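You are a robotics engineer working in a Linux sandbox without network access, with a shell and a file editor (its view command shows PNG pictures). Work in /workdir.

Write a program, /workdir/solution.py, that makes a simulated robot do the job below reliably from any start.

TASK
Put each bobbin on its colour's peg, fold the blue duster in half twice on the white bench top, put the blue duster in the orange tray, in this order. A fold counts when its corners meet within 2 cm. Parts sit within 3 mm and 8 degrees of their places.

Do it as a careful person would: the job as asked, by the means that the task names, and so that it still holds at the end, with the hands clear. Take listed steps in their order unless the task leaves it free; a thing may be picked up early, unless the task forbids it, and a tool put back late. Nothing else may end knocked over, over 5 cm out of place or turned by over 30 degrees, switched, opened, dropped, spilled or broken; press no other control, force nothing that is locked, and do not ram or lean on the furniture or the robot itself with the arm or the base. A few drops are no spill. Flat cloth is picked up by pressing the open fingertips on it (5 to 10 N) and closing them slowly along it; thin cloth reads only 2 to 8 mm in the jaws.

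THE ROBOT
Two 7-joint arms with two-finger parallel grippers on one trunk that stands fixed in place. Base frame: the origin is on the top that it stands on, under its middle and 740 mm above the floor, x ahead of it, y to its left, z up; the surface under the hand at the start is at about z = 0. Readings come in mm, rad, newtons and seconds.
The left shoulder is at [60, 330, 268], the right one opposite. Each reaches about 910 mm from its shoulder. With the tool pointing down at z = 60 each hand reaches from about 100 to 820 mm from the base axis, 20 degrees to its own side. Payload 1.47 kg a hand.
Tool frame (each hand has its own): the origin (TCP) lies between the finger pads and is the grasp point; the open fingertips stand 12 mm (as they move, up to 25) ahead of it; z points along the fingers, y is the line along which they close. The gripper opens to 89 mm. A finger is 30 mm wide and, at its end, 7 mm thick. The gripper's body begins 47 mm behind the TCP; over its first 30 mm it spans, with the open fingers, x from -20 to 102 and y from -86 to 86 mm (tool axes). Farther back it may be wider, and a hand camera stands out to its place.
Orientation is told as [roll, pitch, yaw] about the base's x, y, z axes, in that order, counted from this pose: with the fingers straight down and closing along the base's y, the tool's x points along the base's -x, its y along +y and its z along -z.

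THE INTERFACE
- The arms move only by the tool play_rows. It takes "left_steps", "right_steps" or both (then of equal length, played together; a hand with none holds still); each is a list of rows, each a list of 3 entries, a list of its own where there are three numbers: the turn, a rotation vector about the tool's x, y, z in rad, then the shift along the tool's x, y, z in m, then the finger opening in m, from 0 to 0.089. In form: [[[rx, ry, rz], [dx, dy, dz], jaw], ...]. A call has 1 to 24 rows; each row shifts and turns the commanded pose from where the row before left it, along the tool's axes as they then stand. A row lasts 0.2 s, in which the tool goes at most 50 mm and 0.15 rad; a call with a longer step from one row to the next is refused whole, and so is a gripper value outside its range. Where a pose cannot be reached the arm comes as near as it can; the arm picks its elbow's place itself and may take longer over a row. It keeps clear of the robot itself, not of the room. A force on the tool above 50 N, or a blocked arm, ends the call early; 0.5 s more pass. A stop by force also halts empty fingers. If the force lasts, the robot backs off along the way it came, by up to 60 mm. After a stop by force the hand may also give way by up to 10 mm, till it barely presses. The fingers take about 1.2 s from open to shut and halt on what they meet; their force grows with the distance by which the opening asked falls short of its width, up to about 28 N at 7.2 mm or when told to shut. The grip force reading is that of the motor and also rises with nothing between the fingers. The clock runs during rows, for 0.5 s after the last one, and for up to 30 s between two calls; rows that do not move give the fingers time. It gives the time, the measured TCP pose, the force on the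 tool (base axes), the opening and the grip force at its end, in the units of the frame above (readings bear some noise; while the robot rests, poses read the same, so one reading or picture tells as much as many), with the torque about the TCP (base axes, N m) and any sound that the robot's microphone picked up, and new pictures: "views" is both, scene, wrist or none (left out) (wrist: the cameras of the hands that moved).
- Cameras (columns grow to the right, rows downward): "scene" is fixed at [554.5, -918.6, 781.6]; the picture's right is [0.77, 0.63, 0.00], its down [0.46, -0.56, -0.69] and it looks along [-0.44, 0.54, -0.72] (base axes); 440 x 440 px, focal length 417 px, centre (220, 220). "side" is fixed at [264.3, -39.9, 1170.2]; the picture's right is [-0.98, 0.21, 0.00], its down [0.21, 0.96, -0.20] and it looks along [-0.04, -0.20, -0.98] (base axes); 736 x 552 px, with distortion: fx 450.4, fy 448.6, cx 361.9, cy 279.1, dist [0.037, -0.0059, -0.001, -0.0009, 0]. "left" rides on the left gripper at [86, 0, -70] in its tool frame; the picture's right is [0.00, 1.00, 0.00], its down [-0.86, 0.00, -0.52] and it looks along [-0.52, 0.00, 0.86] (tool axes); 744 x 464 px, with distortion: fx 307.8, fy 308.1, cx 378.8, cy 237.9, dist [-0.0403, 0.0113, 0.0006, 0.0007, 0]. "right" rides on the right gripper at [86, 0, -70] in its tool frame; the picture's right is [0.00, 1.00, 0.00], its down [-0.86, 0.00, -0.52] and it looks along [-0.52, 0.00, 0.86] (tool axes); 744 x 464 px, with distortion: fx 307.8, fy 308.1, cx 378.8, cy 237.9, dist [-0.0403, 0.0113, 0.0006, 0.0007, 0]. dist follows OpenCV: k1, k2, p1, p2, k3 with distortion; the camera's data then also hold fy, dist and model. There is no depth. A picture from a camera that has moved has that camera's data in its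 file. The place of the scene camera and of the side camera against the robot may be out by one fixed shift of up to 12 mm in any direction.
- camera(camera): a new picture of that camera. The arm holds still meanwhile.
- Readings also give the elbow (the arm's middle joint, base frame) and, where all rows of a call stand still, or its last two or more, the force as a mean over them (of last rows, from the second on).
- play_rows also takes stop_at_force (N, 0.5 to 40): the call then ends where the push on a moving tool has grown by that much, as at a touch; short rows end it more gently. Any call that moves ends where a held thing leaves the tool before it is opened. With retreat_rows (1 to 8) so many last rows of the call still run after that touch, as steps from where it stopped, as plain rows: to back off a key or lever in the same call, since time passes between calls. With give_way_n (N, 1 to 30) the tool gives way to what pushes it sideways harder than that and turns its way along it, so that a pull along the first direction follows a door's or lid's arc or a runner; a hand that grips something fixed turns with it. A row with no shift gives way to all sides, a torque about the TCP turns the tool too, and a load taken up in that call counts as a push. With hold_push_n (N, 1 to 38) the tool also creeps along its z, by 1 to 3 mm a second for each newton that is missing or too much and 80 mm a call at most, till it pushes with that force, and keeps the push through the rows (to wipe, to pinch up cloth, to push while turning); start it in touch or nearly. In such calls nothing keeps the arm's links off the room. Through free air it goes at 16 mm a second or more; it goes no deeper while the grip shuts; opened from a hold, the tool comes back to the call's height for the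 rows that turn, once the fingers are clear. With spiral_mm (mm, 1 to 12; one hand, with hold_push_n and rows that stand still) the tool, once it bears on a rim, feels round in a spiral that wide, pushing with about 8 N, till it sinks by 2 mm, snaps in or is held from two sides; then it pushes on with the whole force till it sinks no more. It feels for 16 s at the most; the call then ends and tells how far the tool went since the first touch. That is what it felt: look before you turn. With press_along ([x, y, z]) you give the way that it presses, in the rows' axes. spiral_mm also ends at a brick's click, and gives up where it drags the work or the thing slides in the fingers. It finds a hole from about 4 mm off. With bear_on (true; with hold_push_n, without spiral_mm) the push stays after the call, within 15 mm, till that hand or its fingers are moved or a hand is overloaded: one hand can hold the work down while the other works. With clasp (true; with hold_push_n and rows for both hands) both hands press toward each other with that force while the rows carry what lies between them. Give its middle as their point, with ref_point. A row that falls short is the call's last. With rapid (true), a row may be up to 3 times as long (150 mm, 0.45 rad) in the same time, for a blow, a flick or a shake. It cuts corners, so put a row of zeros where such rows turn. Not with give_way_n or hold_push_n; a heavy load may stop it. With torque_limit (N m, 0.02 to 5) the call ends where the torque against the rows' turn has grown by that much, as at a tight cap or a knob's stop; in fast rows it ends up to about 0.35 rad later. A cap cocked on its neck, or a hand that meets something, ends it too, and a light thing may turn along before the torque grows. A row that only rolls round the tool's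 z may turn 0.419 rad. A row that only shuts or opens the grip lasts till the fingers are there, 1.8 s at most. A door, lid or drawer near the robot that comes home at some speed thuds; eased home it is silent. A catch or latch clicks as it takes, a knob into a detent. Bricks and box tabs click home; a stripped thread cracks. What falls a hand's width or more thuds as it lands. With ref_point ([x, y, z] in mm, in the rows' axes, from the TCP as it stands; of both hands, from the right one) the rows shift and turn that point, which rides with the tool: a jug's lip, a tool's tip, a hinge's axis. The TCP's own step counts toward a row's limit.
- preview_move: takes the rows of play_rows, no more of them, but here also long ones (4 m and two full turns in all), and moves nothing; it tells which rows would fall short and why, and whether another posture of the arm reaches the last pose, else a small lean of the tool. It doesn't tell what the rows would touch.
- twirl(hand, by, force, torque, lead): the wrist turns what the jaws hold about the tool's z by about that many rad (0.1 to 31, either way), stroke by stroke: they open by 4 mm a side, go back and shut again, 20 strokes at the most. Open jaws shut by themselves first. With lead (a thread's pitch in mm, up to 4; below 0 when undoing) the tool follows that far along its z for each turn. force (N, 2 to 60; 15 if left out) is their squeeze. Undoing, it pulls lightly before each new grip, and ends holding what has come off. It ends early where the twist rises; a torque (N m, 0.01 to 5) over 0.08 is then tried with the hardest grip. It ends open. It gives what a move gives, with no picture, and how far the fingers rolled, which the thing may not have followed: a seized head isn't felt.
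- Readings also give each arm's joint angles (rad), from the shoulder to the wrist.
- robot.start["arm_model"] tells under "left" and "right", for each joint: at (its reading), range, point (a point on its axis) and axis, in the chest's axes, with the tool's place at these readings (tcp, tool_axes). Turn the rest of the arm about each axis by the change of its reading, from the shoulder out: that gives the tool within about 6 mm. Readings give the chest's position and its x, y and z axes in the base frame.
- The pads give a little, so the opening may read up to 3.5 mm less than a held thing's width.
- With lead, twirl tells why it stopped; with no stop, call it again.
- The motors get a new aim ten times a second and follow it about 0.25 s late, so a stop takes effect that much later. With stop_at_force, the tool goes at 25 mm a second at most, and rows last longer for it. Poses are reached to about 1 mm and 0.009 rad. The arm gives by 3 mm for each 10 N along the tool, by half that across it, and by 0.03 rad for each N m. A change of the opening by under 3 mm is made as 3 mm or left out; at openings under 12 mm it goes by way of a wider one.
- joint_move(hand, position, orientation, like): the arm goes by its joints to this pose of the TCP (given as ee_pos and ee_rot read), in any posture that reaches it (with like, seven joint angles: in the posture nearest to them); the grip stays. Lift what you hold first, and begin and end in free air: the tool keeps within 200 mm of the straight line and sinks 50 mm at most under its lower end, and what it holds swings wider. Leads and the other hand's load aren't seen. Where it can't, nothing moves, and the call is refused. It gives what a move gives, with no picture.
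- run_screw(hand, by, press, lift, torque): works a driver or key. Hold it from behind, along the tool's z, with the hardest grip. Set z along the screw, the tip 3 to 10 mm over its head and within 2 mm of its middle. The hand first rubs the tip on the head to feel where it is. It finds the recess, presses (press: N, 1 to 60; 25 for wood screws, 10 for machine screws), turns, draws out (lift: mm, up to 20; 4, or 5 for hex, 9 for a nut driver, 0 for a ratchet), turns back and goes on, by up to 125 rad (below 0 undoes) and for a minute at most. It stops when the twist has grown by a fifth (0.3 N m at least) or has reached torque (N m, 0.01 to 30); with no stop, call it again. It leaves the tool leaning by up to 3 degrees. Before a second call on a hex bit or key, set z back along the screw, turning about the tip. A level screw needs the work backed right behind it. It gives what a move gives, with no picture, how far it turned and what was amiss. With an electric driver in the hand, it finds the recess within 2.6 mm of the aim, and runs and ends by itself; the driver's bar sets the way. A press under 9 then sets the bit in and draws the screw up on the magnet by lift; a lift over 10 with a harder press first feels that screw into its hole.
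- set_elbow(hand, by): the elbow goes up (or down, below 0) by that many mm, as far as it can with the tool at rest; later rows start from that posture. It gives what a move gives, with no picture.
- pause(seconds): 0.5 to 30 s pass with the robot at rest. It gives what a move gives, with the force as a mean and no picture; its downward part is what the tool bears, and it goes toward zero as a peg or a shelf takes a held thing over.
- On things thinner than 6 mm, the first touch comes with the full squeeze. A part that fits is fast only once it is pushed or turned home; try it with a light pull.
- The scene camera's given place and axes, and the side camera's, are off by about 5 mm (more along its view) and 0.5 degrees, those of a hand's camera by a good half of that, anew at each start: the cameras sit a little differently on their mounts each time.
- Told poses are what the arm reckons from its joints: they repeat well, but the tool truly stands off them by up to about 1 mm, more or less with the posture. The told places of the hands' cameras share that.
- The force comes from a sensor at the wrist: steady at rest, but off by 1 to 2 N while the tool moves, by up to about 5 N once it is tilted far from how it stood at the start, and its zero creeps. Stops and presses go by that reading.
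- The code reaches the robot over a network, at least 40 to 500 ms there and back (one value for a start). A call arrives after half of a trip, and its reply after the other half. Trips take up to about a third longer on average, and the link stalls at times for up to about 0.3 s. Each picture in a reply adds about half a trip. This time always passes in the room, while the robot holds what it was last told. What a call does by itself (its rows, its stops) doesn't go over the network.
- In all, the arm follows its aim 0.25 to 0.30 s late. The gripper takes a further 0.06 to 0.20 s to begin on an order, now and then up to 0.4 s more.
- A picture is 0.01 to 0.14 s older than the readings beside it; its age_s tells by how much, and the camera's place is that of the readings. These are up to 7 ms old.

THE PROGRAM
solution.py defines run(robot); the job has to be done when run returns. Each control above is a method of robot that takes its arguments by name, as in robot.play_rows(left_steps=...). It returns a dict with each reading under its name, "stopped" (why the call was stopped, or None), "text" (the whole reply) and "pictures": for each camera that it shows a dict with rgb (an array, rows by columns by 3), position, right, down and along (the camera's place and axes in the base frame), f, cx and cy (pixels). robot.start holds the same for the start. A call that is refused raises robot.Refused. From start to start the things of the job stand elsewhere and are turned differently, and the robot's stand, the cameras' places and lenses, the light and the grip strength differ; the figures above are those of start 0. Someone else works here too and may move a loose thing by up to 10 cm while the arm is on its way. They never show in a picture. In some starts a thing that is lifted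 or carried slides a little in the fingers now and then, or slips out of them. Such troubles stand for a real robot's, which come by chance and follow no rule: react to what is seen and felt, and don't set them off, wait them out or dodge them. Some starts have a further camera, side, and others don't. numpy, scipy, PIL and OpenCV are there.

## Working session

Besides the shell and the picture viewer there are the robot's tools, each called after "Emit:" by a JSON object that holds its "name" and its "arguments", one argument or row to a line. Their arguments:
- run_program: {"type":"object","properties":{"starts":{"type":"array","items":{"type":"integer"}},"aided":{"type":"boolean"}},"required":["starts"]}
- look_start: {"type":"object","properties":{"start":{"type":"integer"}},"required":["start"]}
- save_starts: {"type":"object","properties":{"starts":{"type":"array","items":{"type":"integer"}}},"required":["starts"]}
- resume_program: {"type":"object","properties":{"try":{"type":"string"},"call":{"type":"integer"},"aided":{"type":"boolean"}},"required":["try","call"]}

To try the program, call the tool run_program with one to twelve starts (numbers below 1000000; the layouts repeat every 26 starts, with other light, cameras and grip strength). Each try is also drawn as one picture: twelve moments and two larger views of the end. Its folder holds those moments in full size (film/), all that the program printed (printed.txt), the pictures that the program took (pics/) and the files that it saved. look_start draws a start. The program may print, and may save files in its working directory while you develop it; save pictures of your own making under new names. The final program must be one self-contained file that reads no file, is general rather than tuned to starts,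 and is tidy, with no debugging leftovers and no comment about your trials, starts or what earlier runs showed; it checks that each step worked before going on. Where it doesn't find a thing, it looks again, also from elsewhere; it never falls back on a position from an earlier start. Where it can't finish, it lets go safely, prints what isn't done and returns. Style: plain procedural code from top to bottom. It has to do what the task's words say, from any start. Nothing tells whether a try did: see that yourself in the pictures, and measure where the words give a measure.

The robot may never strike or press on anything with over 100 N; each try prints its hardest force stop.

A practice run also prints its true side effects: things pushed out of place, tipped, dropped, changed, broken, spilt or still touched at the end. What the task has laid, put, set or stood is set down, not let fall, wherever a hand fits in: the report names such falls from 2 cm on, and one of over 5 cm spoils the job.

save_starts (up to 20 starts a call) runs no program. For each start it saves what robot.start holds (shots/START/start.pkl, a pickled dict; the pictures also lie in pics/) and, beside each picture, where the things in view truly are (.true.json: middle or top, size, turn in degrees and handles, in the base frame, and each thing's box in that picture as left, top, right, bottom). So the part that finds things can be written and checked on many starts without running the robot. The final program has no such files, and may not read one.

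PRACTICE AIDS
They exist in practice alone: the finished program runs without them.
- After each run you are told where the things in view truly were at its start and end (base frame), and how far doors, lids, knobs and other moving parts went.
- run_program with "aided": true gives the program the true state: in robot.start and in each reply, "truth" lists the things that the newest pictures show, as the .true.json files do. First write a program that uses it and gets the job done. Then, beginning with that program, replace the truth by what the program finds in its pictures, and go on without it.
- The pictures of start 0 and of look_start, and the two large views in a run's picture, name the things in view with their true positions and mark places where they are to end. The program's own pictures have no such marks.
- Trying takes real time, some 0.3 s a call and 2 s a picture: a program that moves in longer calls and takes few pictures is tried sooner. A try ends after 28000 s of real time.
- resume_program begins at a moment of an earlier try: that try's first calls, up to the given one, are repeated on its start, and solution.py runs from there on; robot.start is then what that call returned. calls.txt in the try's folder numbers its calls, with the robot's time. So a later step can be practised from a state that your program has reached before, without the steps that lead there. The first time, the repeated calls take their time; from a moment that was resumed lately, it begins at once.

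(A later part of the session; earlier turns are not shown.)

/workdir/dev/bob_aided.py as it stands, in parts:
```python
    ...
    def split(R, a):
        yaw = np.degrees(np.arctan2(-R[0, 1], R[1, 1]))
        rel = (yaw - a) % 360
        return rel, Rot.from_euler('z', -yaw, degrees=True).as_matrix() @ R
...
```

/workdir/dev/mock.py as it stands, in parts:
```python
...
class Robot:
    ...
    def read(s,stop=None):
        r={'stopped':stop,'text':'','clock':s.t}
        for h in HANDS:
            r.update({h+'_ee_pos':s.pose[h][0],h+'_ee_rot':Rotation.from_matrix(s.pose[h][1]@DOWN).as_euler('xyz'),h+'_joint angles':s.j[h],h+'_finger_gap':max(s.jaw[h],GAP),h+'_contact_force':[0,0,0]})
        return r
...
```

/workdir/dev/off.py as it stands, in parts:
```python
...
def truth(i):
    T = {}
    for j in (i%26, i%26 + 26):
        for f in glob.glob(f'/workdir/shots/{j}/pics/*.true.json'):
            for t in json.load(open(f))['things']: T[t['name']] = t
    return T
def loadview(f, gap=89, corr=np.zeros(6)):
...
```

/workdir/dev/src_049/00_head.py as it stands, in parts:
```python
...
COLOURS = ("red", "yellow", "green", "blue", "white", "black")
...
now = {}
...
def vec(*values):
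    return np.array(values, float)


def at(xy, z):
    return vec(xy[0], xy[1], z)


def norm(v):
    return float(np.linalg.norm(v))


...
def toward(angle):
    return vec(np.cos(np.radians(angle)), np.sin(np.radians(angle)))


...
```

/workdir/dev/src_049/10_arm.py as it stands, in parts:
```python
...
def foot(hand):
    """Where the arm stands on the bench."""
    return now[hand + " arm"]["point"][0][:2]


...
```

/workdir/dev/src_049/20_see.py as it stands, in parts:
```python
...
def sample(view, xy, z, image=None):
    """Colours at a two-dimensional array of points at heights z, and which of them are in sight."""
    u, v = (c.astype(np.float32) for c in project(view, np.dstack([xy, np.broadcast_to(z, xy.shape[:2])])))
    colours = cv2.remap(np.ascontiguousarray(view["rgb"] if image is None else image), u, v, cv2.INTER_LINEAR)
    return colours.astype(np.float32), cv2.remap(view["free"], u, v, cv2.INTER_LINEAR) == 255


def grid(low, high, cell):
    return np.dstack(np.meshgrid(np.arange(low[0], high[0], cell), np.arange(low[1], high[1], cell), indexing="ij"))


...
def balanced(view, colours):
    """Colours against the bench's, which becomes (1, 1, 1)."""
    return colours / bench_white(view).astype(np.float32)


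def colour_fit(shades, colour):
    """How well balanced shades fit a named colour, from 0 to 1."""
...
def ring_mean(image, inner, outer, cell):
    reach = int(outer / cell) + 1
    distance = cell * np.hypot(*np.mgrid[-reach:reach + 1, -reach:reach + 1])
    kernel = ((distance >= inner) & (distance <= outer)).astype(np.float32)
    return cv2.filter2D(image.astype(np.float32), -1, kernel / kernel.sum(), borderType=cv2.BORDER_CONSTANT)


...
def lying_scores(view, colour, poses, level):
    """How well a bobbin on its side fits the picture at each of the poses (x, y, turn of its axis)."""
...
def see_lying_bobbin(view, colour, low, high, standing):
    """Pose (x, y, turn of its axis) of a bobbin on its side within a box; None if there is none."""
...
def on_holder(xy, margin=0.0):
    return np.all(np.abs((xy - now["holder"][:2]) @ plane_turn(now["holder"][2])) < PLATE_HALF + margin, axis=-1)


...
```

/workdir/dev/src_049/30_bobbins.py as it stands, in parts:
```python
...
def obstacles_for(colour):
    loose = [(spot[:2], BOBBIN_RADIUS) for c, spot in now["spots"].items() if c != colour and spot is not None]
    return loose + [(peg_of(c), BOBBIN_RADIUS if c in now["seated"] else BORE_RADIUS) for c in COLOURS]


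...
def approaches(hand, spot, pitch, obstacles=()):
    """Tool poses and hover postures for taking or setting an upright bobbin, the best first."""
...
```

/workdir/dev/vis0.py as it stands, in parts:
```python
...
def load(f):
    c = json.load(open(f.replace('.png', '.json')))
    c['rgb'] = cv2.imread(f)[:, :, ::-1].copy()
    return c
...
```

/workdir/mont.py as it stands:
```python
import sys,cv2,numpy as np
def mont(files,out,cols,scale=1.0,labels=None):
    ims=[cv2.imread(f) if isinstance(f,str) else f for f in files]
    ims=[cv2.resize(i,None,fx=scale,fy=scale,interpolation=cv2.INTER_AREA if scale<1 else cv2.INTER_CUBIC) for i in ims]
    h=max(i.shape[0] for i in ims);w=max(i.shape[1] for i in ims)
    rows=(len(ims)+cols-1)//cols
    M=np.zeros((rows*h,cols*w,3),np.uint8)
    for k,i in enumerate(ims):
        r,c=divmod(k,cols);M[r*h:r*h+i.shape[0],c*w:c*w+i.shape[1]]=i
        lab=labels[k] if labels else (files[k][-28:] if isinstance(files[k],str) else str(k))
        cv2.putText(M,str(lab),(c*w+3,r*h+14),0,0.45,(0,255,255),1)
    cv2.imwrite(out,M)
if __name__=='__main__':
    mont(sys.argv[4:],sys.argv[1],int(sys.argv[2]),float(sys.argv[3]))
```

View /workdir/runs/049_start155/film.png

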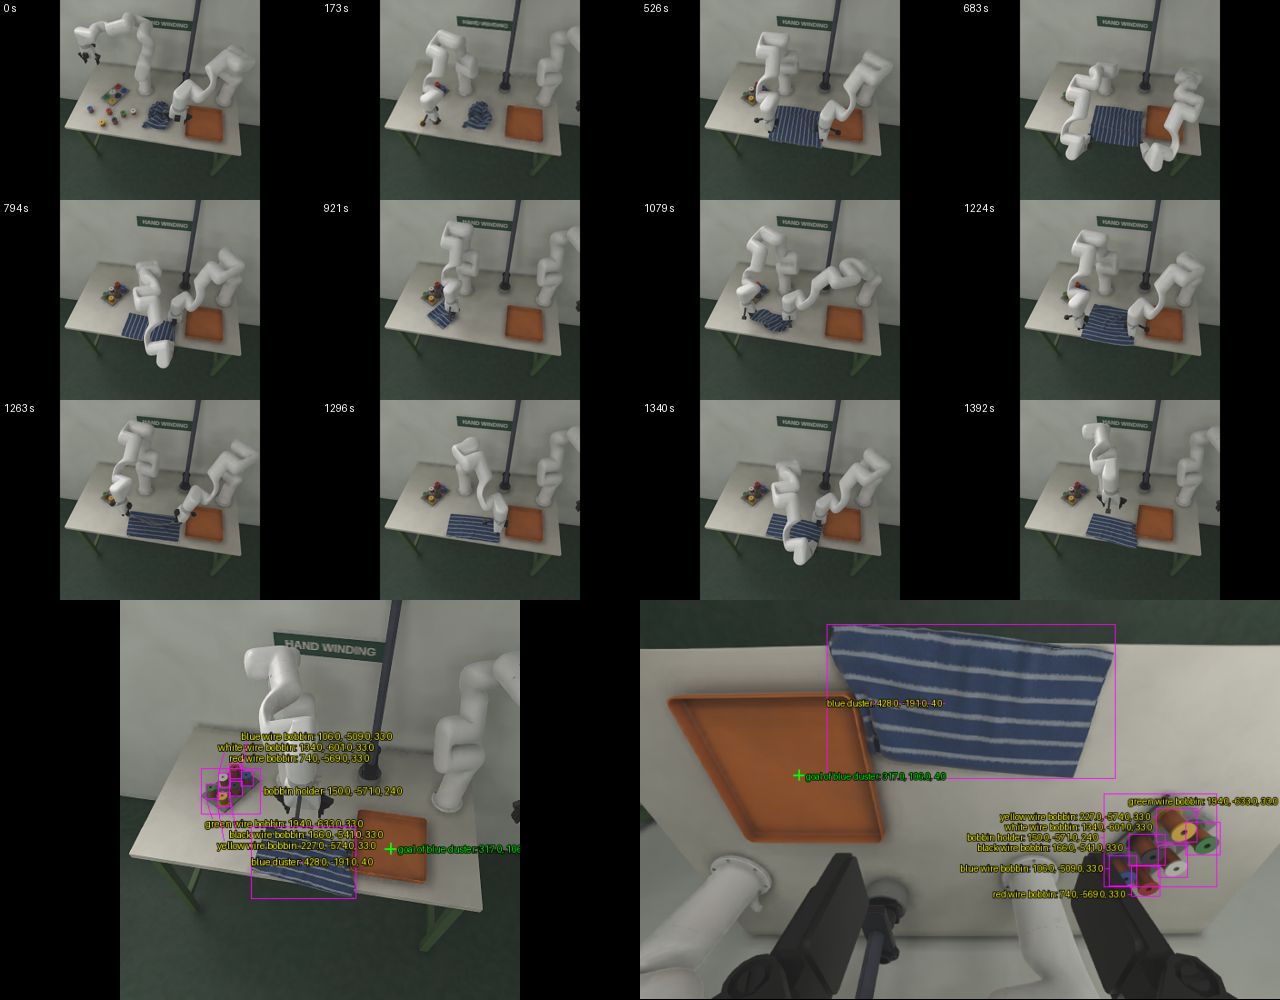

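```bash
cd /workdir && awk '/c269\]/,/c325\]/' runs/049_start153/log.txt | cut -c1-200; awk '/c701\]/,/c756\]/' runs/049_start155/log.txt | cut -c1-200; grep -h "touched left" -B3 runs/049_start1{33,36,50,51,54,55}/log.txt | grep -A3 "ends.*{left[^r]*$" | grep "ends\|touched" | cut -c1-120
```

```text
[450|1053|c269]    seen pic 74 area 0.52 (((456, -392), 0.96), ((264, -399), 0.93), ((269, 2), 0.89), ((465, -9), 0.85))
[450|1053|c269]    cloth survey ((467, -10, 6), (454, -383, 8), (460, -388, 12), (465, -13, 10)) 0.51 top 24
[450|1053|c269] outline 1 ((463.00, -10.00), (454.00, -390.00), (266.00, -396.00), (270.00, -1.00)) [-3.4 -4.1 11.4  0.5] 1.04
[450|1053|c269] VERDICT 1 True pic 74 bench (378, 378)
[450|1053|c269] KEPT folds1_2 449.60
[456|1060|c272] ends 508.21 {right: ([466.  -10.6], 3.96)}
[456|1061|c273]    cloth ends ((467, -10, 6), (454, -383, 8), (460, -388, 12), (465, -13, 10)) 0.51 top 24 r=[421, -29, 90]/12.1
[466|1089|c279] ends 508.21 {right: ([530.1 -13.9], 5.29)}
[466|1090|c280]    cloth ends ((532, -14, -5), (449, -386, 8), (453, -392, 11), (530, -17, 9)) 0.51 top 17 r=[489, -32, 89]/12.1
[466|1090|c280] jut 22.00 (21.90)
[481|1121|c285]    cloth scooped ((530, -20, 19), (449, -386, 8), (453, -392, 11), (529, -22, 20)) 0.50 top 24 r=[511, -30, 8]/2.9
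[489|1167|c290] ends 508.21 {left: ([354.5  27.1], 3.15)}
[489|1171|c291]    cloth ends ((530, -20, 24), (449, -386, 8), (453, -392, 11), (529, -22, 25)) 0.50 top 28 l=[345, -1, 93]/41.6 r=[511, -30, 13]/2.9
[494|1200|c294] touched left [367.5   9.8  44.1] [ 0. -1.] 0
[499|1233|c298]    cloth pinched left ((530, -20, 24), (449, -386, 8), (453, -392, 11), (529, -22, 25)) 0.49 top 27 l=[366, -10, 25]/0.0 r=[511, -30, 13]/2.9
[508|1283|c304] ends 508.21 {left: ([354.4  -0.5], 12.63)}
[508|1286|c305]    cloth ends ((530, -20, 24), (449, -386, 8), (453, -392, 11), (529, -21, 25)) 0.49 top 27 l=[365, 27, 93]/57.2 r=[512, -30, 13]/2.9
[513|1307|c308] touched left [367.2 -24.4  49.7] [ 0. -1.] 0
[518|1335|c312]    cloth pinched left ((530, -20, 24), (448, -387, 8), (452, -393, 11), (529, -22, 25)) 0.43 top 38 l=[367, -53, 32]/0.0 r=[511, -30, 13]/2.9
[544|1412|c325]    seen pic 86 area 0.46 (((259, -360), 0.95), ((448, -398), 0.87), ((361, -44), 0.86), ((532, -20), 0.58))
[1289|3467|c701]    seen pic 185 area 0.53 (((507, -382), 0.84), ((496, 7), 0.79), ((317, -395), 0.77), ((302, 13), 0.57))
[1289|3467|c701]    cloth survey ((507, -378, 14), (488, 1, 16), (494, 3, 11), (507, -376, 1)) 0.51 top 17
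[1289|3467|c701] outline 1 ((494.00, 5.00), (506.00, -380.00), (318.00, -391.00), (303.00, 10.00)) [ 1.3 -3.2 16.8 -1.3] 1.04
[1289|3467|c701] VERDICT 1 True pic 185 bench (381, 381)
[1289|3467|c701] KEPT folds1_6 1289.20
[1296|3474|c704] ends 511.42 {right: ([497.1   6.9], 2.71)}
[1296|3476|c705]    cloth ends ((507, -378, 14), (488, 1, 16), (494, 3, 11), (507, -376, 1)) 0.51 top 17 r=[452, -15, 90]/12.3
[1306|3509|c711] ends 511.42 {right: ([530.9   4.2], 3.35)}
[1306|3510|c712]    cloth ends ((502, -383, 13), (526, -1, 8), (535, 2, -1), (503, -381, 1)) 0.51 top 15 r=[491, -15, 88]/12.3
[1306|3510|c712] jut 22.00 (19.45)
[1321|3539|c717]    cloth scooped ((501, -384, 13), (529, -14, 21), (533, -6, 20), (502, -382, 1)) 0.50 top 24 r=[514, -13, 7]/2.9
[1330|3578|c722] ends 511.42 {left: ([349.1  20.5], 2.71)}
[1330|3581|c723]    cloth ends ((501, -384, 13), (528, -14, 26), (532, -6, 26), (502, -382, 1)) 0.50 top 30 l=[350, 9, 93]/42.4 r=[514, -13, 13]/2.9
[1335|3603|c726] touched left [362.1   4.3  44. ] [ 0. -1.] 0
[1340|3628|c730]    cloth pinched left ((501, -384, 13), (528, -13, 26), (533, -6, 26), (502, -382, 1)) 0.50 top 30 l=[363, -16, 8]/0.0 r=[514, -12, 13]/2.9
[1350|3669|c736] ends 511.42 {left: ([348.7  18.5], 2.17)}
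[1350|3672|c737]    cloth ends ((501, -384, 13), (528, -13, 26), (533, -6, 26), (502, -382, 1)) 0.50 top 30 l=[359, 20, 93]/56.8 r=[514, -12, 13]/2.9
[1356|3690|c740] touched left [361.4  -4.5  49.5] [ 0. -1.] 0
[1361|3714|c744]    cloth pinched left ((501, -385, 13), (528, -13, 26), (533, -6, 26), (502, -382, 1)) 0.46 top 30 l=[362, -34, 31]/0.0 r=[514, -12, 13]/2.9
[1392|3773|c756]    seen pic 197 area 0.47 (((310, -373), 0.96), ((501, -389), 0.94), ((357, -27), 0.73), ((533, -14), 0.10))
[861|2380|c429] ends 462.02 {left: ([297.1 -48.5], 2.38)}
[861|2382|c430]    cloth ends ((442, -461, 4), (479, -78, 24), (476, -76, 22), (438, -467, 5)) 0.50 top 25 l=[308, -67, 
[868|2401|c433] touched left [310.1 -64.3  26.4] [ 0. -1.] 0
[1383|3743|c703] ends 461.91 {left: ([298.5 -39.9], 3.30)}
[1383|3744|c704]    cloth ends ((434, -459, 1), (416, -453, 3), (485, -82, 31), (482, -76, 26)) 0.51 top 31 l=[301, -73,
[1389|3754|c707] touched left [312.  -56.3  26.7] [ 0. -1.] 0
[572|1414|c351] ends 509.75 {left: ([348.3  18.6], 2.05)}
[572|1415|c352]    cloth ends ((465, -404, 2), (464, -402, 8), (535, -25, 29), (530, -23, 23)) 0.51 top 30 l=[348, -9, 9
[577|1433|c355] touched left [361.7   3.3  26.3] [ 0. -1.] 0
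[1139|3200|c694] ends 509.70 {left: ([346.2  18.8], 2.54)}
[1139|3201|c695]    cloth ends ((474, -404, 2), (530, -22, 24), (529, -21, 22), (474, -401, 1)) 0.50 top 28 l=[350, -5, 
[1144|3218|c698] touched left [359.6   2.   25.9] [ 0. -1.] 0
[773|2313|c467] ends 461.00 {left: ([299.2 -65.5], 2.18)}
[773|2314|c468]    cloth ends ((423, -484, 1), (481, -100, 25), (478, -102, 24), (398, -457, 26)) 0.51 top 26 l=[303, -7
[778|2337|c471] touched left [313.2 -81.2  25.9] [ 0. -1.] 0
[542|1136|c340] ends 461.64 {left: ([298.1 -40.1], 2.02)}
[542|1138|c341]    cloth ends ((430, -461, 1), (480, -76, 25), (482, -77, 29), (428, -460, 16)) 0.51 top 29 l=[306, -62,
[547|1167|c344] touched left [311.4 -55.8  25.9] [ 0. -1.] 0
[492|1190|c285] ends 513.66 {left: ([346.9  11.2], 2.37)}
[492|1194|c286]    cloth ends ((457, -417, 1), (533, -35, 22), (534, -35, 24), (456, -412, 7)) 0.51 top 26 l=[350, -10, 
[498|1232|c289] touched left [360.4  -4.9  25.7] [ 0. -1.] 0
[782|1921|c454] ends 511.41 {left: ([345.1 -10.3], 2.40)}
[782|1924|c455]    cloth ends ((530, -36, 28), (529, -32, 25), (508, -418, 1), (497, -418, 4)) 0.51 top 28 l=[353, -21, 
[788|1943|c458] touched left [358.6 -27.3  26.1] [ 0. -1.] 0
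[1330|3578|c722] ends 511.42 {left: ([349.1  20.5], 2.71)}
[1330|3581|c723]    cloth ends ((501, -384, 13), (528, -14, 26), (532, -6, 26), (502, -382, 1)) 0.50 top 30 l=[350, 9, 9
[1335|3603|c726] touched left [362.1   4.3  44. ] [ 0. -1.] 0
[1350|3669|c736] ends 511.42 {left: ([348.7  18.5], 2.17)}
[1350|3672|c737]    cloth ends ((501, -384, 13), (528, -13, 26), (533, -6, 26), (502, -382, 1)) 0.50 top 30 l=[359, 20, 
[1356|3690|c740] touched left [361.4  -4.5  49.5] [ 0. -1.] 0
```

```bash
cd /workdir && awk '/c514\]/,/c570\]/' runs/049_start130/log.txt | cut -c1-210; awk '/c426\]/,/c482\]/' runs/049_start131/log.txt | cut -c1-210;  awk '/c472\]/,/c528\]/' runs/049_start154/log.txt | cut -c1-210
```

```text
[913|3036|c514]    seen pic 124 area 0.79 (((417, -486), 0.88), ((418, -104), 0.02))
[913|3036|c514]    cloth survey ((417, -485, 1), (204, -423, 5), (213, -135, 8), (423, -105, 1)) 0.75 top 37 l=[379, 445, 375]/59.6
[913|3036|c514] KEPT folds0_4 912.90
[913|3036|c514] open left 0.79 [ 420.9 -106.1] ([ 426.1 -101.7], 13.85)
[913|3036|c514] open right 0.79 [ 413.8 -484. ] ([ 415.  -484.5], 2.62)
[922|3048|c520] ends 460.76 {left: ([ 429.4 -105.9], 10.65), right: ([ 416.8 -483.7], 2.09)}
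[922|3049|c521]    cloth ends ((417, -485, 1), (204, -423, 5), (213, -135, 8), (423, -105, 1)) 0.75 top 37 l=[378, -126, 90]/12.0 r=[371, -464, 90]/12.8
[932|3069|c528] ends 460.76 {left: ([478.4 -97.4], 7.54), right: ([ 467.3 -482.4], 1.41)}
[932|3070|c529]    cloth ends ((462, -482, -17), (265, -431, 5), (264, -141, 7), (473, -99, -9)) 0.74 top 36 l=[441, -125, 90]/12.0 r=[441, -464, 89]/12.8
[932|3070|c529] jut 22.00 (17.64, 6.50)
[942|3091|c536] ends 460.76 {left: ([ 447.7 -100.6], 6.03), right: ([ 441.7 -483.2], 2.52)}
[942|3092|c537]    cloth ends ((439, -485, 1), (266, -431, 5), (261, -141, 7), (444, -101, 1)) 0.67 top 37 l=[392, -117, 89]/12.0 r=[380, -463, 89]/12.8
[950|3109|c544] ends 460.76 {left: ([ 473.9 -100.8], 4.91), right: ([ 462.5 -483.3], 2.50)}
[950|3110|c545]    cloth ends ((463, -483, -16), (266, -431, 5), (261, -141, 7), (470, -102, -3)) 0.72 top 37 l=[433, -121, 90]/12.0 r=[432, -463, 89]/12.8
[950|3110|c545] jut 14.00 (13.10, 1.70)
[960|3130|c552] ends 460.76 {left: ([ 430.4 -100. ], 5.40), right: ([ 429.7 -483.5], 2.93)}
[960|3130|c553]    cloth ends ((429, -485, 1), (266, -432, 5), (261, -141, 7), (427, -99, 1)) 0.65 top 37 l=[386, -120, 90]/12.0 r=[374, -463, 89]/12.8
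[969|3150|c560] ends 460.76 {left: ([ 474.7 -100.1], 6.84), right: ([ 462.7 -482.2], 1.14)}
[969|3151|c561]    cloth ends ((463, -483, -15), (266, -432, 5), (261, -141, 7), (471, -101, -5)) 0.73 top 37 l=[433, -119, 89]/12.0 r=[433, -464, 89]/12.8
[969|3151|c561] jut 14.00 (13.91, 1.90)
[983|3163|c570]    seen pic 143 area 0.78 (((462, -484), 0.65), ((187, -480), 0.48), ((470, -101), 0.39), ((181, -85), 0.10))
[732|2287|c426]    seen pic 101 area 0.80 (((431, -481), 0.84), ((118, -458), 0.73), ((441, -100), 0.14))
[732|2287|c426]    cloth survey ((431, -480, 1), (440, -100, 1), (215, -122, 17), (191, -431, 2)) 0.75 top 34 l=[379, 445, 375]/59.5
[732|2287|c426] KEPT folds0_3 732.50
[732|2287|c426] open left 0.80 [ 441.  -102.4] ([440.2 -93.8], 11.56)
[732|2287|c426] open right 0.80 [ 431.2 -478.3] ([ 432.6 -479.5], 3.69)
[742|2301|c432] ends 461.80 {left: ([442.5 -90.8], 10.35), right: ([ 432.7 -479.9], 2.09)}
[742|2302|c433]    cloth ends ((431, -480, 1), (440, -100, 1), (215, -122, 17), (191, -431, 2)) 0.75 top 34 l=[399, -123, 90]/11.6 r=[389, -458, 90]/11.6
[752|2332|c440] ends 461.80 {left: ([479.8 -89.3], 7.53), right: ([ 470.7 -477.9], 0.32)}
[752|2333|c441]    cloth ends ((468, -477, -17), (479, -99, -9), (254, -130, 11), (241, -439, 2)) 0.74 top 31 l=[442, -111, 89]/11.6 r=[441, -459, 90]/11.6
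[752|2333|c441] jut 22.00 (18.04, 8.86)
[761|2360|c448] ends 461.80 {left: ([439.3 -88.8], 10.76), right: ([ 442.7 -479.1], 2.43)}
[761|2361|c449]    cloth ends ((442, -478, 1), (438, -99, 1), (249, -129, 12), (242, -439, 2)) 0.67 top 31 l=[393, -109, 90]/11.6 r=[383, -458, 89]/11.6
[770|2385|c456] ends 461.80 {left: ([476.8 -90.7], 10.09), right: ([ 464.7 -478.1], 2.21)}
[770|2386|c457]    cloth ends ((465, -476, -15), (475, -99, 0), (250, -130, 11), (242, -439, 2)) 0.74 top 31 l=[434, -108, 90]/11.6 r=[434, -458, 90]/11.6
[770|2386|c457] jut 14.00 (15.02, 2.91)
[780|2411|c464] ends 461.80 {left: ([434.7 -89.3], 10.33), right: ([ 437.7 -479.3], 2.24)}
[780|2412|c465]    cloth ends ((437, -479, 1), (433, -99, 1), (248, -129, 12), (242, -439, 2)) 0.66 top 31 l=[390, -111, 90]/11.6 r=[377, -459, 89]/11.6
[789|2435|c472] ends 461.80 {left: ([476.9 -90.9], 9.84), right: ([ 466.8 -478.5], 1.81)}
[789|2436|c473]    cloth ends ((467, -477, -15), (476, -100, 0), (254, -131, 11), (242, -439, 2)) 0.74 top 31 l=[433, -109, 90]/11.6 r=[434, -459, 90]/11.6
[789|2436|c473] jut 14.00 (15.08, 5.00)
[804|2450|c482]    seen pic 120 area 0.78 (((468, -479), 0.90), ((172, -470), 0.87), ((479, -103), 0.12), ((193, -88), 0.04))
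[833|2459|c472]    seen pic 125 area 0.65 (((459, -44), 0.93), ((470, 297), 0.92), ((171, 294), 0.76), ((144, 17), 0.03))
[833|2459|c472]    cloth survey ((177, -41, 3), (455, -46, 1), (464, 296, 1), (245, 274, 3)) 0.61 top 42 l=[379, 446, 375]/59.5
[833|2459|c472] KEPT folds0_1 833.20
[833|2459|c472] open left 0.65 [467.7 296.9] ([468.6 298.8], 4.06)
[833|2459|c472] open right 0.65 [458.3 -40.5] ([463.3 -39.4], 4.28)
[843|2472|c478] ends 514.81 {left: ([468.5 297.1], 3.63), right: ([459.  -43.9], 2.45)}
[843|2474|c479]    cloth ends ((177, -41, 3), (455, -46, 1), (464, 296, 1), (245, 274, 3)) 0.61 top 42 l=[426, 277, 90]/12.5 r=[416, -21, 90]/12.0
[854|2501|c486] ends 514.81 {left: ([523.4 301.6], -4.99), right: ([526.5 -42.3], -2.95)}
[854|2502|c487]    cloth ends ((240, -48, 1), (527, -41, -15), (528, 297, -12), (313, 275, 3)) 0.60 top 39 l=[494, 277, 90]/12.5 r=[495, -24, 90]/12.0
[854|2502|c487] jut 22.00 (8.59, 11.72)
[864|2528|c494] ends 514.81 {left: ([490.6 307.4], 3.83), right: ([494.1 -60.6], 3.77)}
[864|2529|c495]    cloth ends ((241, -48, 1), (492, -60, 1), (487, 306, 1), (313, 275, 3)) 0.58 top 39 l=[436, 282, 89]/12.5 r=[439, -22, 88]/12.0
[874|2555|c502] ends 514.81 {left: ([521.2 305.3], -4.95), right: ([518.4 -56.4], -5.96)}
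[874|2556|c503]    cloth ends ((243, -49, 1), (524, -55, -12), (524, 303, -11), (313, 275, 3)) 0.60 top 39 l=[487, 287, 88]/12.5 r=[486, -40, 89]/12.0
[874|2556|c503] jut 14.00 (6.39, 3.58)
[884|2583|c510] ends 514.81 {left: ([492.9 310.4], 4.03), right: ([499.7 -64.6], 2.90)}
[884|2584|c511]    cloth ends ((244, -49, 1), (497, -64, 1), (489, 309, 1), (313, 275, 3)) 0.59 top 39 l=[434, 286, 89]/12.5 r=[431, -36, 88]/12.0
[894|2608|c518] ends 514.81 {left: ([518.6 308.5], -5.66), right: ([522.3 -64.9], 0.78)}
[894|2609|c519]    cloth ends ((245, -49, 1), (523, -63, -5), (521, 306, -10), (313, 275, 3)) 0.61 top 39 l=[487, 291, 89]/12.5 r=[487, -44, 90]/12.0
[894|2609|c519] jut 14.00 (3.80, 7.49)
[912|2623|c528]    seen pic 144 area 0.65 (((240, 296), 0.80), ((527, -59), 0.68), ((530, 308), 0.16), ((249, -38), 0.01))
```

```bash
cd /workdir && python3 dev/rel.py 049; awk '/c369\]/,/c553\]/' runs/049_start150/log.txt | grep -v "cloth ends\|KEPT\|seen pic" | cut -c1-190 | sed -n '1,60p'; cat dev/pk.py | head -40
```

```text
F1 049_133  l: bite(6,20,15)/2.0 up(11,20,21) low(19,17,1) r: bite(16,10,17)/2.0 up(22,15,5) low(25,10,4)
F2 049_133 bite (12,17,9) (14,15,11) 2.7 held (10,-12,23) (12,-16,26) up (16,-14,3) (16,-15,14) low (20,-11,1) (17,-17,2)
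F1 049_133  l: bite(12,20,15)/2.0 up(21,23,2) low(20,25,1) r: bite(1,11,3)/2.3 up(3,16,3) low(22,18,1)
F2 049_133 bite (17,19,13) (20,14,19) 3.5 held (13,-23,26) (19,-11,31) up (18,-20,24) (28,-14,17) low (2,-23,3) (21,-27,0)
F1 049_136  l: bite(7,19,15)/1.9 up(15,21,11) low(12,20,1) r: bite(8,14,10)/1.9 up(14,17,8) low(15,19,2)
F2 049_136 bite (18,11,10) (22,9,17) 3.0 held (12,-20,26) (17,-12,30) up (24,-15,14) (29,-15,7) low (15,-26,9) (16,-27,2)
F1 049_136  l: bite(9,13,14)/1.9 up(16,14,10) low(18,13,4) r: bite(13,16,15)/1.9 up(19,18,2) low(18,15,1)
F2 049_136 bite (16,11,10) (16,10,12) 3.0 held (11,-18,23) (12,-11,24) up (18,-15,-3) (18,-11,-9) low (11,-18,-22) (18,-23,-18)
F1 049_150  l: bite(3,19,6)/2.0 up(8,18,15) low(14,20,1) r: bite(-5,-22,6)/2.0 up(5,-11,26) low(31,13,1)
F2 049_150 bite (13,13,11) (16,15,13) 2.6 held (11,-11,24) (14,-20,27) up (16,-15,3) (18,-19,16) low (2,-3,7) (21,-19,1)
F1 049_151  l: bite(12,14,17)/2.0 up(16,14,24) low(18,14,1) r: bite(14,14,17)/2.0 up(21,15,16) low(23,16,1)
F2 049_151 bite (14,10,11) (16,9,15) 3.6 held (14,-14,26) (15,-8,27) up (19,-16,18) (22,-14,6) low (20,-21,6) (22,-18,1)
F1 049_151  l: bite(4,13,12)/1.5 up(1,17,8) low r: bite(16,13,18)/2.0 up(20,10,11) low
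F1 049_153  l: bite(11,10,16)/2.0 up(21,11,10) low(23,14,6) r: bite(19,9,20)/2.0 up(28,12,12) low(22,7,8)
F1 049_153  l: bite(2,17,9)/2.0 up(9,34,40) low r: bite(14,10,14)/2.0 up(1,4,15) low
F1 049_154  l: bite(11,23,14)/1.9 up(18,23,6) low(18,23,1) r: bite(13,10,16)/1.9 up(19,17,7) low(20,22,1)
F2 049_154 bite (16,12,10) (17,12,11) 2.9 held (12,-19,24) (13,-12,25) up (20,-15,10) (23,-12,3) low (16,-15,3) (17,-18,1)
F1 049_155  l: bite(3,14,9)/2.1 up(8,17,13) low(3,14,1) r: bite(9,13,11)/2.1 up(11,16,4) low(22,15,1)
F2 049_155 bite (15,10,12) (16,6,15) 2.9 held (14,-16,27) (15,-4,28) up (22,-15,-8) (21,-7,-16) low (10,-30,-27) (10,-34,-8)
F1 049_155  l: bite(9,13,14)/2.1 up(10,15,16) low(16,17,11) r: bite(10,15,13)/2.1 up(15,15,14) low(15,13,1)
[626|1863|c369]    cloth survey ((195, -447, 1), (217, -69, 10), (391, -37, 8), (417, -400, 24)) 0.72 top 30 l=[380, 445, 375]/59.7
[626|1863|c369] open left 0.76 [391.2 -37.6] ([392.  -35.5], 4.48)
[626|1863|c369] open right 0.76 [ 414.8 -421.5] ([ 424.5 -420.8], 13.30)
[635|1877|c375] ends 461.00 {left: ([395.3 -40.3], 5.75), right: ([ 425.6 -421.5], 15.65)}
[646|1912|c383] ends 461.00 {left: ([478.8 -39.8], 1.97), right: ([ 473.6 -427.5], -2.76)}
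[646|1913|c384] jut 22.00 (17.80, 12.64)
[655|1940|c391] ends 461.00 {left: ([446.1 -40.9], 4.73), right: ([ 451.  -412.5], 20.30)}
[663|1968|c399] ends 461.00 {left: ([475.2 -39.6], 3.53), right: ([ 466.  -428.9], -1.38)}
[663|1970|c400] jut 14.00 (14.22, 5.00)
[672|1998|c407] ends 461.00 {left: ([438.9 -39.6], 5.02), right: ([ 447.5 -411.4], 18.59)}
[681|2026|c415] ends 461.00 {left: ([473.2 -40. ], 4.60), right: ([ 468.2 -426.6], -0.10)}
[681|2028|c416] jut 14.00 (12.21, 7.22)
[697|2058|c422]    cloth scooped ((250, -440, 1), (291, -63, 16), (467, -38, 13), (459, -388, 14)) 0.71 top 30 l=[464, -57, 7]/2.0 r=[464, -410, 8]/2.0
[702|2105|c426]    cloth hangs ((510, -473, 46), (514, -90, 22), (504, -63, 409), (497, -409, 404)) 0.13 top 420 l=[505, -83, 403]/2.0 r=[506, -432, 402]/2.0
[715|2156|c430] ends 461.00 {left: ([ 447.6 -103. ], 2.49), right: ([ 409.5 -478. ], 2.82)}
[715|2158|c431] clean True 376.87 387.45
[719|2180|c433]    cloth placed ((427, -479, 1), (448, -94, 4), (437, -96, 21), (392, -443, 21)) 0.50 top 22 l=[434, -115, 15]/2.0 r=[397, -466, 14]/2.0
[725|2196|c437]    cloth left ((428, -479, 1), (448, -95, 1), (442, -97, 15), (402, -455, 26)) 0.50 top 26 l=[457, -21, 142]/30.0 r=[420, -561, 142]/29.7
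[738|2218|c446]    cloth survey ((428, -479, 1), (448, -95, 1), (442, -97, 15), (402, -455, 26)) 0.50 top 26
[738|2218|c446] outline 1 ((448.00, -98.00), (428.00, -478.00), (240.00, -474.00), (259.00, -77.00)) [-3.9 -4.8 13.2 -1.8] 1.05
[738|2218|c446] VERDICT 1 True pic 113 bench (385, 385)
[743|2226|c449] ends 461.00 {right: ([448.1 -91. ], 5.25)}
[752|2257|c456] ends 461.00 {right: ([481.9 -98. ], 5.11)}
[752|2258|c457] jut 22.00 (20.90)
[765|2284|c462]    cloth scooped ((423, -484, 1), (480, -100, 20), (477, -102, 18), (399, -457, 26)) 0.51 top 26 r=[464, -115, 7]/2.6
[773|2313|c467] ends 461.00 {left: ([299.2 -65.5], 2.18)}
[778|2337|c471] touched left [313.2 -81.2  25.9] [ 0. -1.] 0
[783|2362|c475]    cloth pinched left ((422, -484, 1), (481, -100, 25), (478, -102, 24), (398, -457, 26)) 0.49 top 26 l=[312, -103, 6]/5.9 r=[465, -115, 13]/2.3
[791|2418|c479] ends 461.00 {left: ([ 254.8 -225. ], 2.80), right: ([ 443.5 -219.5], 3.88)}
[795|2440|c482]    cloth placed ((447, -221, 1), (440, -222, 27), (437, -213, 24), (427, -206, 11)) 0.25 top 32 l=[274, -186, 15]/5.3 r=[426, -202, 14]/2.6
[807|2487|c489]    cloth left ((447, -221, 1), (444, -221, 16), (442, -217, 3), (428, -205, 7)) 0.25 top 21 l=[274, -41, 98]/24.8 r=[451, -290, 143]/30.0
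[816|2496|c494]    cloth survey ((447, -221, 1), (444, -221, 16), (442, -217, 3), (428, -205, 7)) 0.25 top 21 l=[379, 447, 375]/24.8
[816|2496|c494] flush 5.82 192.45
[826|2508|c502]    cloth survey ((447, -221, 1), (444, -221, 16), (442, -217, 3), (428, -205, 7)) 0.25 top 21
[826|2508|c502] outline 2 ((443.00, -29.00), (445.00, -223.00), (251.00, -226.00), (242.00, -34.00)) [1.6 2.8 0.8 8.7] 1.04
[826|2508|c502] VERDICT 2 True pic 128 bench (25, 26)
[832|2514|c505] tray (257.50, 127.50) (273.00, 273.00) 90.00
[840|2527|c510] ends 461.01 {left: ([447.9 -36.3], 3.08), right: ([ 448.1 -222.3], 3.47)}
[849|2563|c518] ends 461.01 {left: ([480.  -31.9], 2.18), right: ([ 479.7 -220.3], 5.55)}
[849|2564|c519] jut 22.00 (19.04, 18.73)
[865|2598|c525]    cloth scooped ((478, -218, 23), (479, -218, 28), (477, -215, 23), (466, -203, 11)) 0.25 top 29 l=[463, -50, 11]/6.3 r=[464, -203, 9]/5.0
[877|2666|c533] tray (257.50, 123.00) (270.00, 273.00) 90.00
[879|2678|c536] tray (257.50, 123.00) (273.00, 270.00) -0.00
[879|2680|c537]    cloth over tray ((169, 35, 260), (167, 34, 264), (167, 37, 259), (162, 47, 241)) 0.07 top 264 l=[161, 200, 239]/5.9 r=[162, 47, 239]/4.3
[886|2727|c540]    cloth in tray ((336, 32, 37), (334, 31, 42), (335, 35, 36), (328, 47, 21)) 0.22 top 42 l=[325, 200, 16]/5.9 r=[327, 46, 19]/5.0
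[891|2752|c544]    cloth left ((379, 37, 5), (369, 38, 17), (368, 38, 7), (355, 49, 10)) 0.26 top 23 l=[346, 298, 136]/30.4 r=[347, -54, 137]/29.7
"""pk.py RUN call[:x,y,w] ... the picture returned by that call (log numbering)"""
import sys,glob,cv2,numpy as np
run='/workdir/runs/'+sys.argv[1]
L=[l.split() for l in open(run+'/cams.txt')]
fs=sorted(glob.glob(run+'/pics/*.png'),key=lambda f:int(f.split('/')[-1].split('_')[0]))[-len(L):]
if len(sys.argv)==2: print(' '.join(l[1]+l[2][0] for l in L)); sys.exit()
ims=[]
for a in sys.argv[2:]:
    c,*z=a.split(':'); k=max(i for i,l in enumerate(L) if int(l[1])<=int(c)); im=cv2.imread(fs[k])
    if z:
        x,y,w=map(int,z[0].split(',')); im=cv2.getRectSubPix(im,(w,int(w*0.75)),(x,y))
    s=min(520/im.shape[1],390/im.shape[0]); im=cv2.resize(im,None,fx=s,fy=s,interpolation=cv2.INTER_CUBIC)
    im=np.clip(255*(im/255.)**0.8*1.1,0,255).astype(np.uint8); cv2.putText(im,L[k][1],(4,16),0,0.6,(0,0,255),1); ims.append(im)
H=max(i.shape[0] for i in ims); ims=[np.pad(i,((0,H-i.shape[0]),(0,520-i.shape[1]),(0,0))) for i in ims]
n=2 if len(ims)==4 else min(3,len(ims)); ims+=[ims[0]*0]*(-len(ims)%n)
cv2.imwrite('/workdir/v/a.png',np.vstack([np.hstack(ims[i:i+n]) for i in range(0,len(ims),n)]))
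```

```bash
cd /workdir && python3 dev/pk.py 049_start145 67 69 72 74 77 192; sed -n '/def see_lying_bobbin/,/^def [a-z_]*(/p' src/20_see.py; grep -n "^def " src/20_see.py
```

```text
def see_lying_bobbin(view, colour, low, high, standing):
    """Pose (x, y, turn of its axis) of a bobbin on its side within a box; None if there is none."""
    xy = grid(np.asarray(low) - 15, np.asarray(high) + 15, 3.0)
    colours, seen = sample(view, xy, 25.0)
    copper = colour_fit(balanced(view, colours), "copper") * seen
    blobs = ring_mean(copper, 0, 14, 3.0) - ring_mean(copper, 32, 40, 3.0)
    for spot, radius in standing:
        blobs[np.linalg.norm(xy - spot, axis=2) < radius + 6] = 0
    best = (0.4, None)
    for _ in range(10):
        peak = np.unravel_index(blobs.argmax(), blobs.shape)
        if blobs[peak] < 0.3:
            break
        blobs[np.linalg.norm(xy - xy[peak], axis=2) < 25] = 0
        pose = vec(*xy[peak], 0)
        for steps in ((3, 3, 18), (1, 1, 3)):
            poses = pose + steps * np.array(list(itertools.product(range(-5, 6), repeat=3)))
            scores = lying_scores(view, colour, poses, level_at(pose[:2]))
            pose = poses[scores.argmax()]
        if scores.max() > best[0]:
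            best = (scores.max(), poses[scores > 0.92 * scores.max()].mean(axis=0))
    return best[1]


def peg_places(pose):
4:def corrected(picture, correction):
13:def look(hand):
19:def free_of_fingers(view, hand):
33:def project(view, points):
45:def rays(view, pixels):
50:def on_level(view, pixels, z):
56:def sample(view, xy, z, image=None):
63:def grid(low, high, cell):
67:def bench_white(view):
77:def balanced(view, colours):
82:def colour_fit(shades, colour):
95:def is_bare(shades):
99:def ring_mean(image, inner, outer, cell):
106:def rim_points(view, centre, radius, z, reach, spokes=48):
120:def fit_circle(view, centre, radius, z, reaches):
134:def see_bobbin(view, colour, low, high, top=BOBBIN_HEIGHT, cell=1.5):
158:def lying_scores(view, colour, poses, level):
178:def see_lying_bobbin(view, colour, low, high, standing):
202:def peg_places(pose):
206:def search_holder(view, low, high, colours=None, seated=(), cell=3.0):
231:def disc_rims(view, pose, reach):
236:def fit_holder(view, pose, reaches=(5.0, 3.0, 1.5)):
249:def calibrate(views, poses):
273:def on_holder(xy, margin=0.0):
277:def level_at(xy):
281:def bench_edge(view, axis, sign, low, high):
292:def map_room(views):
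307:def room_at(xy):
```

View /workdir/v/a.png

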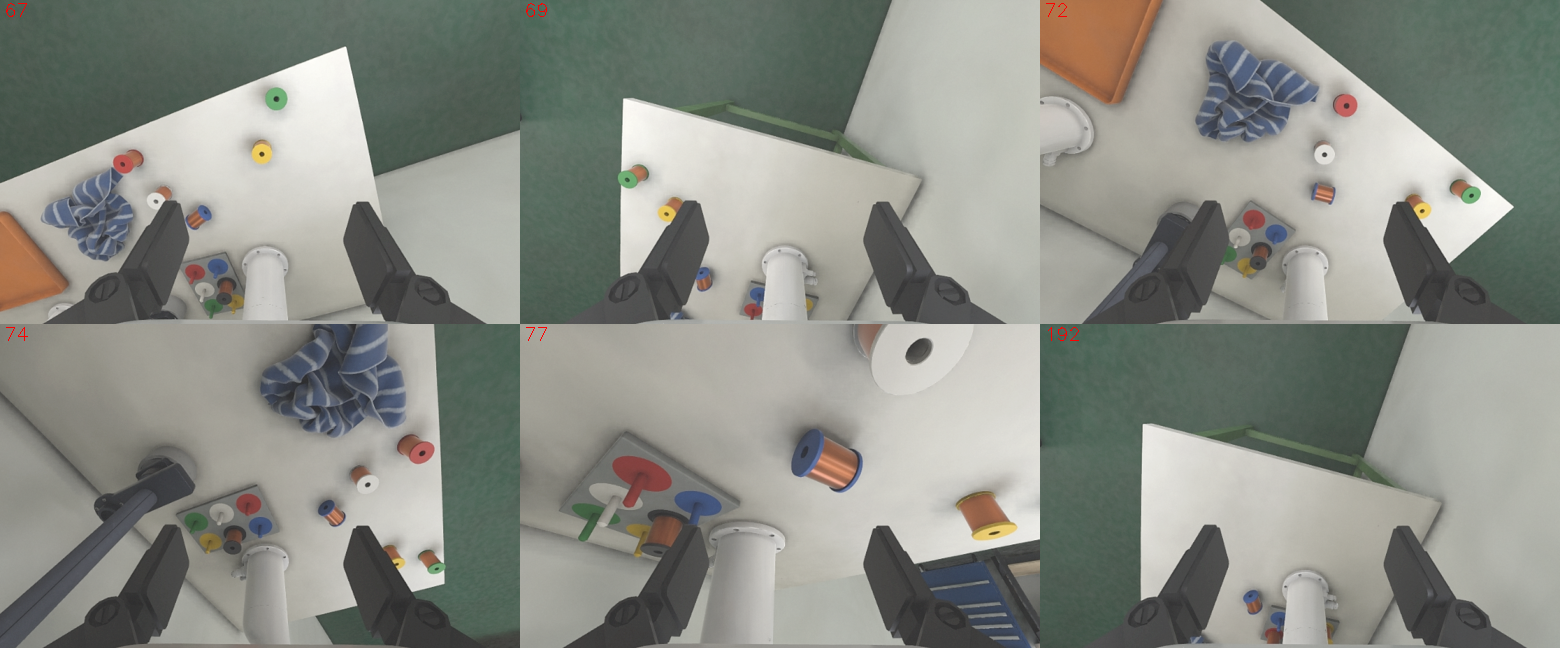

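```bash
cd /workdir && sed -n '63,104p;158,177p' src/20_see.py; cat > dev/ly.py <<'EOF'
exec(open('/workdir/dev/off.py').read())
import re
def trace(*a): pass
def views(run,calls):
    L=[l.split() for l in open(run+'/cams.txt')]
    fs=sorted(glob.glob(run+'/pics/*.png'),key=lambda f:int(f.split('/')[-1].split('_')[0]))[-len(L):]
    for l,f in zip(L,fs):
        if int(l[1]) in calls and l[2]!='scene': yield int(l[1]),loadview(f,float(l[3+(l[2]=='right')]))
if __name__=='__main__':
    now.update(front=503.,holder=vec(37,-172,177),colours=['red','white','green','blue','black','yellow'])
    for c,view in views('/workdir/runs/049_start145',(67,69,72,74,77,82,84,87,182,190,192,202)):
        xy = grid((100,-400),(400,-100),3.0); colours, seen = sample(view, xy, 25.0)
        copper = colour_fit(balanced(view, colours), "copper") * seen
        blobs = ring_mean(copper, 0, 14, 3.0) - ring_mean(copper, 32, 40, 3.0)
        blobs[on_holder(xy,10)]=0; blobs[xy[...,0]>320]=0
        peak = np.unravel_index(blobs.argmax(), blobs.shape); pose = vec(*xy[peak], 0)
        for steps in ((3, 3, 18), (1, 1, 3)):
            poses = pose + steps * np.array(list(itertools.product(range(-5, 6), repeat=3)))
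            scores = lying_scores(view, 'blue', poses, 0); pose = poses[scores.argmax()]
        print(c,xy[peak],round(blobs[peak],2),pose,round(scores.max(),2), see_lying_bobbin(view,'blue',(100,-400),(320,-100),[]))
EOF
python3 dev/ly.py
```

```text
def grid(low, high, cell):
    return np.dstack(np.meshgrid(np.arange(low[0], high[0], cell), np.arange(low[1], high[1], cell), indexing="ij"))


def bench_white(view):
    """The colour that the bench has in this picture."""
    if "white" not in view:
        colours, seen = sample(view, grid((-150, -900), (now["front"] - 20, 700), 12.0), 0)
        colours = np.vstack([colours[seen], vec(150, 150, 150)])
        lightest = np.median(colours[colours.min(axis=1) >= np.percentile(colours.min(axis=1), 85)], axis=0)
        view["white"] = np.median(np.vstack([colours[is_bare(colours / (lightest + 1))], lightest]), axis=0)
    return view["white"]


def balanced(view, colours):
    """Colours against the bench's, which becomes (1, 1, 1)."""
    return colours / bench_white(view).astype(np.float32)


def colour_fit(shades, colour):
    """How well balanced shades fit a named colour, from 0 to 1."""
    red, green, blue = np.moveaxis(np.log(np.maximum(shades, 0.02)), -1, 0)
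    hue, strength = np.degrees(np.arctan2(blue - green, red - green)), np.hypot(blue - green, red - green)
    light = (red + green + blue) / 3
    if colour == "white":
        return np.exp(-0.5 * (strength / 0.12) ** 4) * np.clip((light + 0.25) / 0.2, 0, 1)
    if colour == "black":
        return np.exp(-0.5 * (strength / 0.22) ** 4) * np.clip((-0.45 - light) / 0.25, 0, 1)
    middle, spread = HUES[colour]
    return np.exp(-0.5 * (wrap(hue - middle) / spread) ** 4) * np.clip((strength - 0.2) / 0.2, 0, 1)


def is_bare(shades):
    return (shades.min(axis=-1) > 0.55) & (shades.min(axis=-1) > 0.8 * shades.max(axis=-1))


def ring_mean(image, inner, outer, cell):
    reach = int(outer / cell) + 1
    distance = cell * np.hypot(*np.mgrid[-reach:reach + 1, -reach:reach + 1])
    kernel = ((distance >= inner) & (distance <= outer)).astype(np.float32)
    return cv2.filter2D(image.astype(np.float32), -1, kernel / kernel.sum(), borderType=cv2.BORDER_CONSTANT)

def lying_scores(view, colour, poses, level):
    """How well a bobbin on its side fits the picture at each of the poses (x, y, turn of its axis)."""
    middle = np.column_stack([poses[:, :2], np.full(len(poses), level + BOBBIN_RADIUS)])
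    axis = np.column_stack([toward(poses[:, 2]).T, np.zeros(len(poses))])
    side = np.cross(axis, view["place"] - middle)
    side /= np.linalg.norm(side, axis=1, keepdims=True)
    facing = np.cross(side, axis)

    def share(name, lengths, radius, angles):
        points = np.stack([middle + s * axis + radius * (toward(a)[0] * facing + toward(a)[1] * side)
                           for s in lengths for a in angles], axis=1)
        colours, seen = sample(view, points[..., :2], points[..., 2])
        return (colour_fit(balanced(view, colours), name) * seen).mean(axis=1)

    flanges = [share(colour, [s], BOBBIN_RADIUS, (-60, -30, 0, 30, 60)) for s in (-21.5, 21.5)]
    winding = share("copper", (-17, -9, 0, 9, 17), WINDING_RADIUS, (-55, -25, 0, 25, 55))
    beyond = share("copper", (-12, 0, 12), WINDING_RADIUS + 2, (-90, 90)) + share("copper", (-22, 22), BOBBIN_RADIUS, (-40, 0, 40))
    return winding * (1 - beyond / 2) * np.sqrt(flanges[0] * flanges[1])


67 [ 262. -247.] 0.11 [ 242. -267. -105.] 0.0 None
69 [ 259. -232.] 0.64 [ 271. -241.  -72.] 0.05 None
72 [ 277. -229.] 0.9 [ 271. -230.  -72.] 0.28 None
74 [ 268. -235.] 0.37 [ 276. -215.   60.] 0.04 None
77 [ 277. -235.] 0.95 [ 269. -230.  -72.] 0.54 [ 269.  -230.   -70.5]
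82 [ 256. -247.] 0.08 [ 236. -267. -105.] 0.0 None
84 [ 259. -232.] 0.65 [ 263. -244.  -60.] 0.06 None
87 [ 277. -232.] 0.9 [ 273. -230.  -69.] 0.24 None
182 [ 190. -256.] 0.99 [ 196. -266.  -63.] 0.39 None
190 [ 193. -256.] 0.99 [ 196. -266.  -63.] 0.31 None
192 [ 187. -256.] 0.89 [ 191. -270.  -60.] 0.14 None
202 [ 190. -256.] 0.98 [ 196. -266.  -63.] 0.33 None
```

```bash
cd /workdir && cat > /tmp/t.py <<'EOF'
exec(open('/workdir/dev/off.py').read())
def trace(*a): pass
st=pickle.load(open('/workdir/shots/0/start.pkl','rb'))
now['reading']=dict(st); now['reading']['left_joint angles']=[-0.32,-0.43,-0.02,1.97,-0.01,1.61,0.01]
for lay in range(26):
    T=truth(lay); h=T['bobbin holder']; now['front']=round(T['cloth tray']['top'][0]+190,-1)+2
    now.update(holder=vec(*h['centre'][:2],h['yaw']),colours=list(COLOURS),seated=[])
    now['spots']={c:at(T[c+' wire bobbin']['centre'],0) for c in COLOURS if c+' wire bobbin' in T}
    for c,s in now['spots'].items():
        d=norm(s[:2]-foot('right'))
        if d<165:
            print(lay,c,s,round(d),[p for p in (0,-8,-15,-22,-26,-30,-35,-40,15,30) if any(approaches('right',s,p,obstacles_for(c)))])
now['spots']={}; now['front']=502
for d in (90,100,110,116,125,135):
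    s=at(foot('right')+d*toward(-20),0); print(d,[(p,len(list(approaches('right',s,p)))) for p in (0,-15,-22,-26,-30,-35,-40,-45) if any(approaches('right',s,p))])
EOF
python3 /tmp/t.py; ls -d runs/*_start22 runs/*_start48 runs/*_start74 runs/*_start100 runs/*_start126 2>/dev/null; grep -h "bobbin green" runs/*_start22/log.txt runs/*_start126/log.txt | head
```

```text
1 white [ 184. -381.    0.] 134 [-22, -26, -30, -35, -40, 30]
10 red [ 211. -331.    0.] 151 [-26, -30, -35, -40, 30]
18 green [ 200. -371.    0.] 146 [-26, -30, -35, -40, 30]
22 green [ 170. -367.    0.] 116 [-30, -35, -40, 30]
24 green [ 221. -339.    0.] 161 [-26, -30, -35, -40, 30]
90 [(-35, 2), (-40, 5), (-45, 5)]
100 [(-35, 5), (-40, 8), (-45, 9)]
110 [(-35, 7), (-40, 10), (-45, 11)]
116 [(-30, 3), (-35, 8), (-40, 10), (-45, 13)]
125 [(-30, 6), (-35, 9), (-40, 12), (-45, 13)]
135 [(-26, 2), (-30, 8), (-35, 9), (-40, 12), (-45, 13)]
runs/006_start22
runs/007_start22
runs/008_start22
runs/010_start22
runs/040_start126
[148|178|c106] bobbin green [ 172.7 -367.3    0. ] pitch 42
[195|215|c124] bobbin green [ 172.7 -367.3    0. ] pitch 42
[237|254|c140] bobbin green [ 172.7 -367.3    0. ] pitch 42
[277|286|c156] bobbin green [ 172.7 -367.3    0. ] pitch 42
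[318|318|c172] bobbin green [ 172.7 -367.3    0. ] pitch 42
[359|349|c188] bobbin green [ 172.7 -367.3    0. ] pitch 42
[399|380|c204] bobbin green [ 172.7 -367.3    0. ] pitch 42
[440|410|c220] bobbin green [ 172.7 -367.3    0. ] pitch 42
[481|443|c236] bobbin green [ 172.7 -367.3    0. ] pitch 42
[521|474|c252] bobbin green [ 172.7 -367.3    0. ] pitch 42
```

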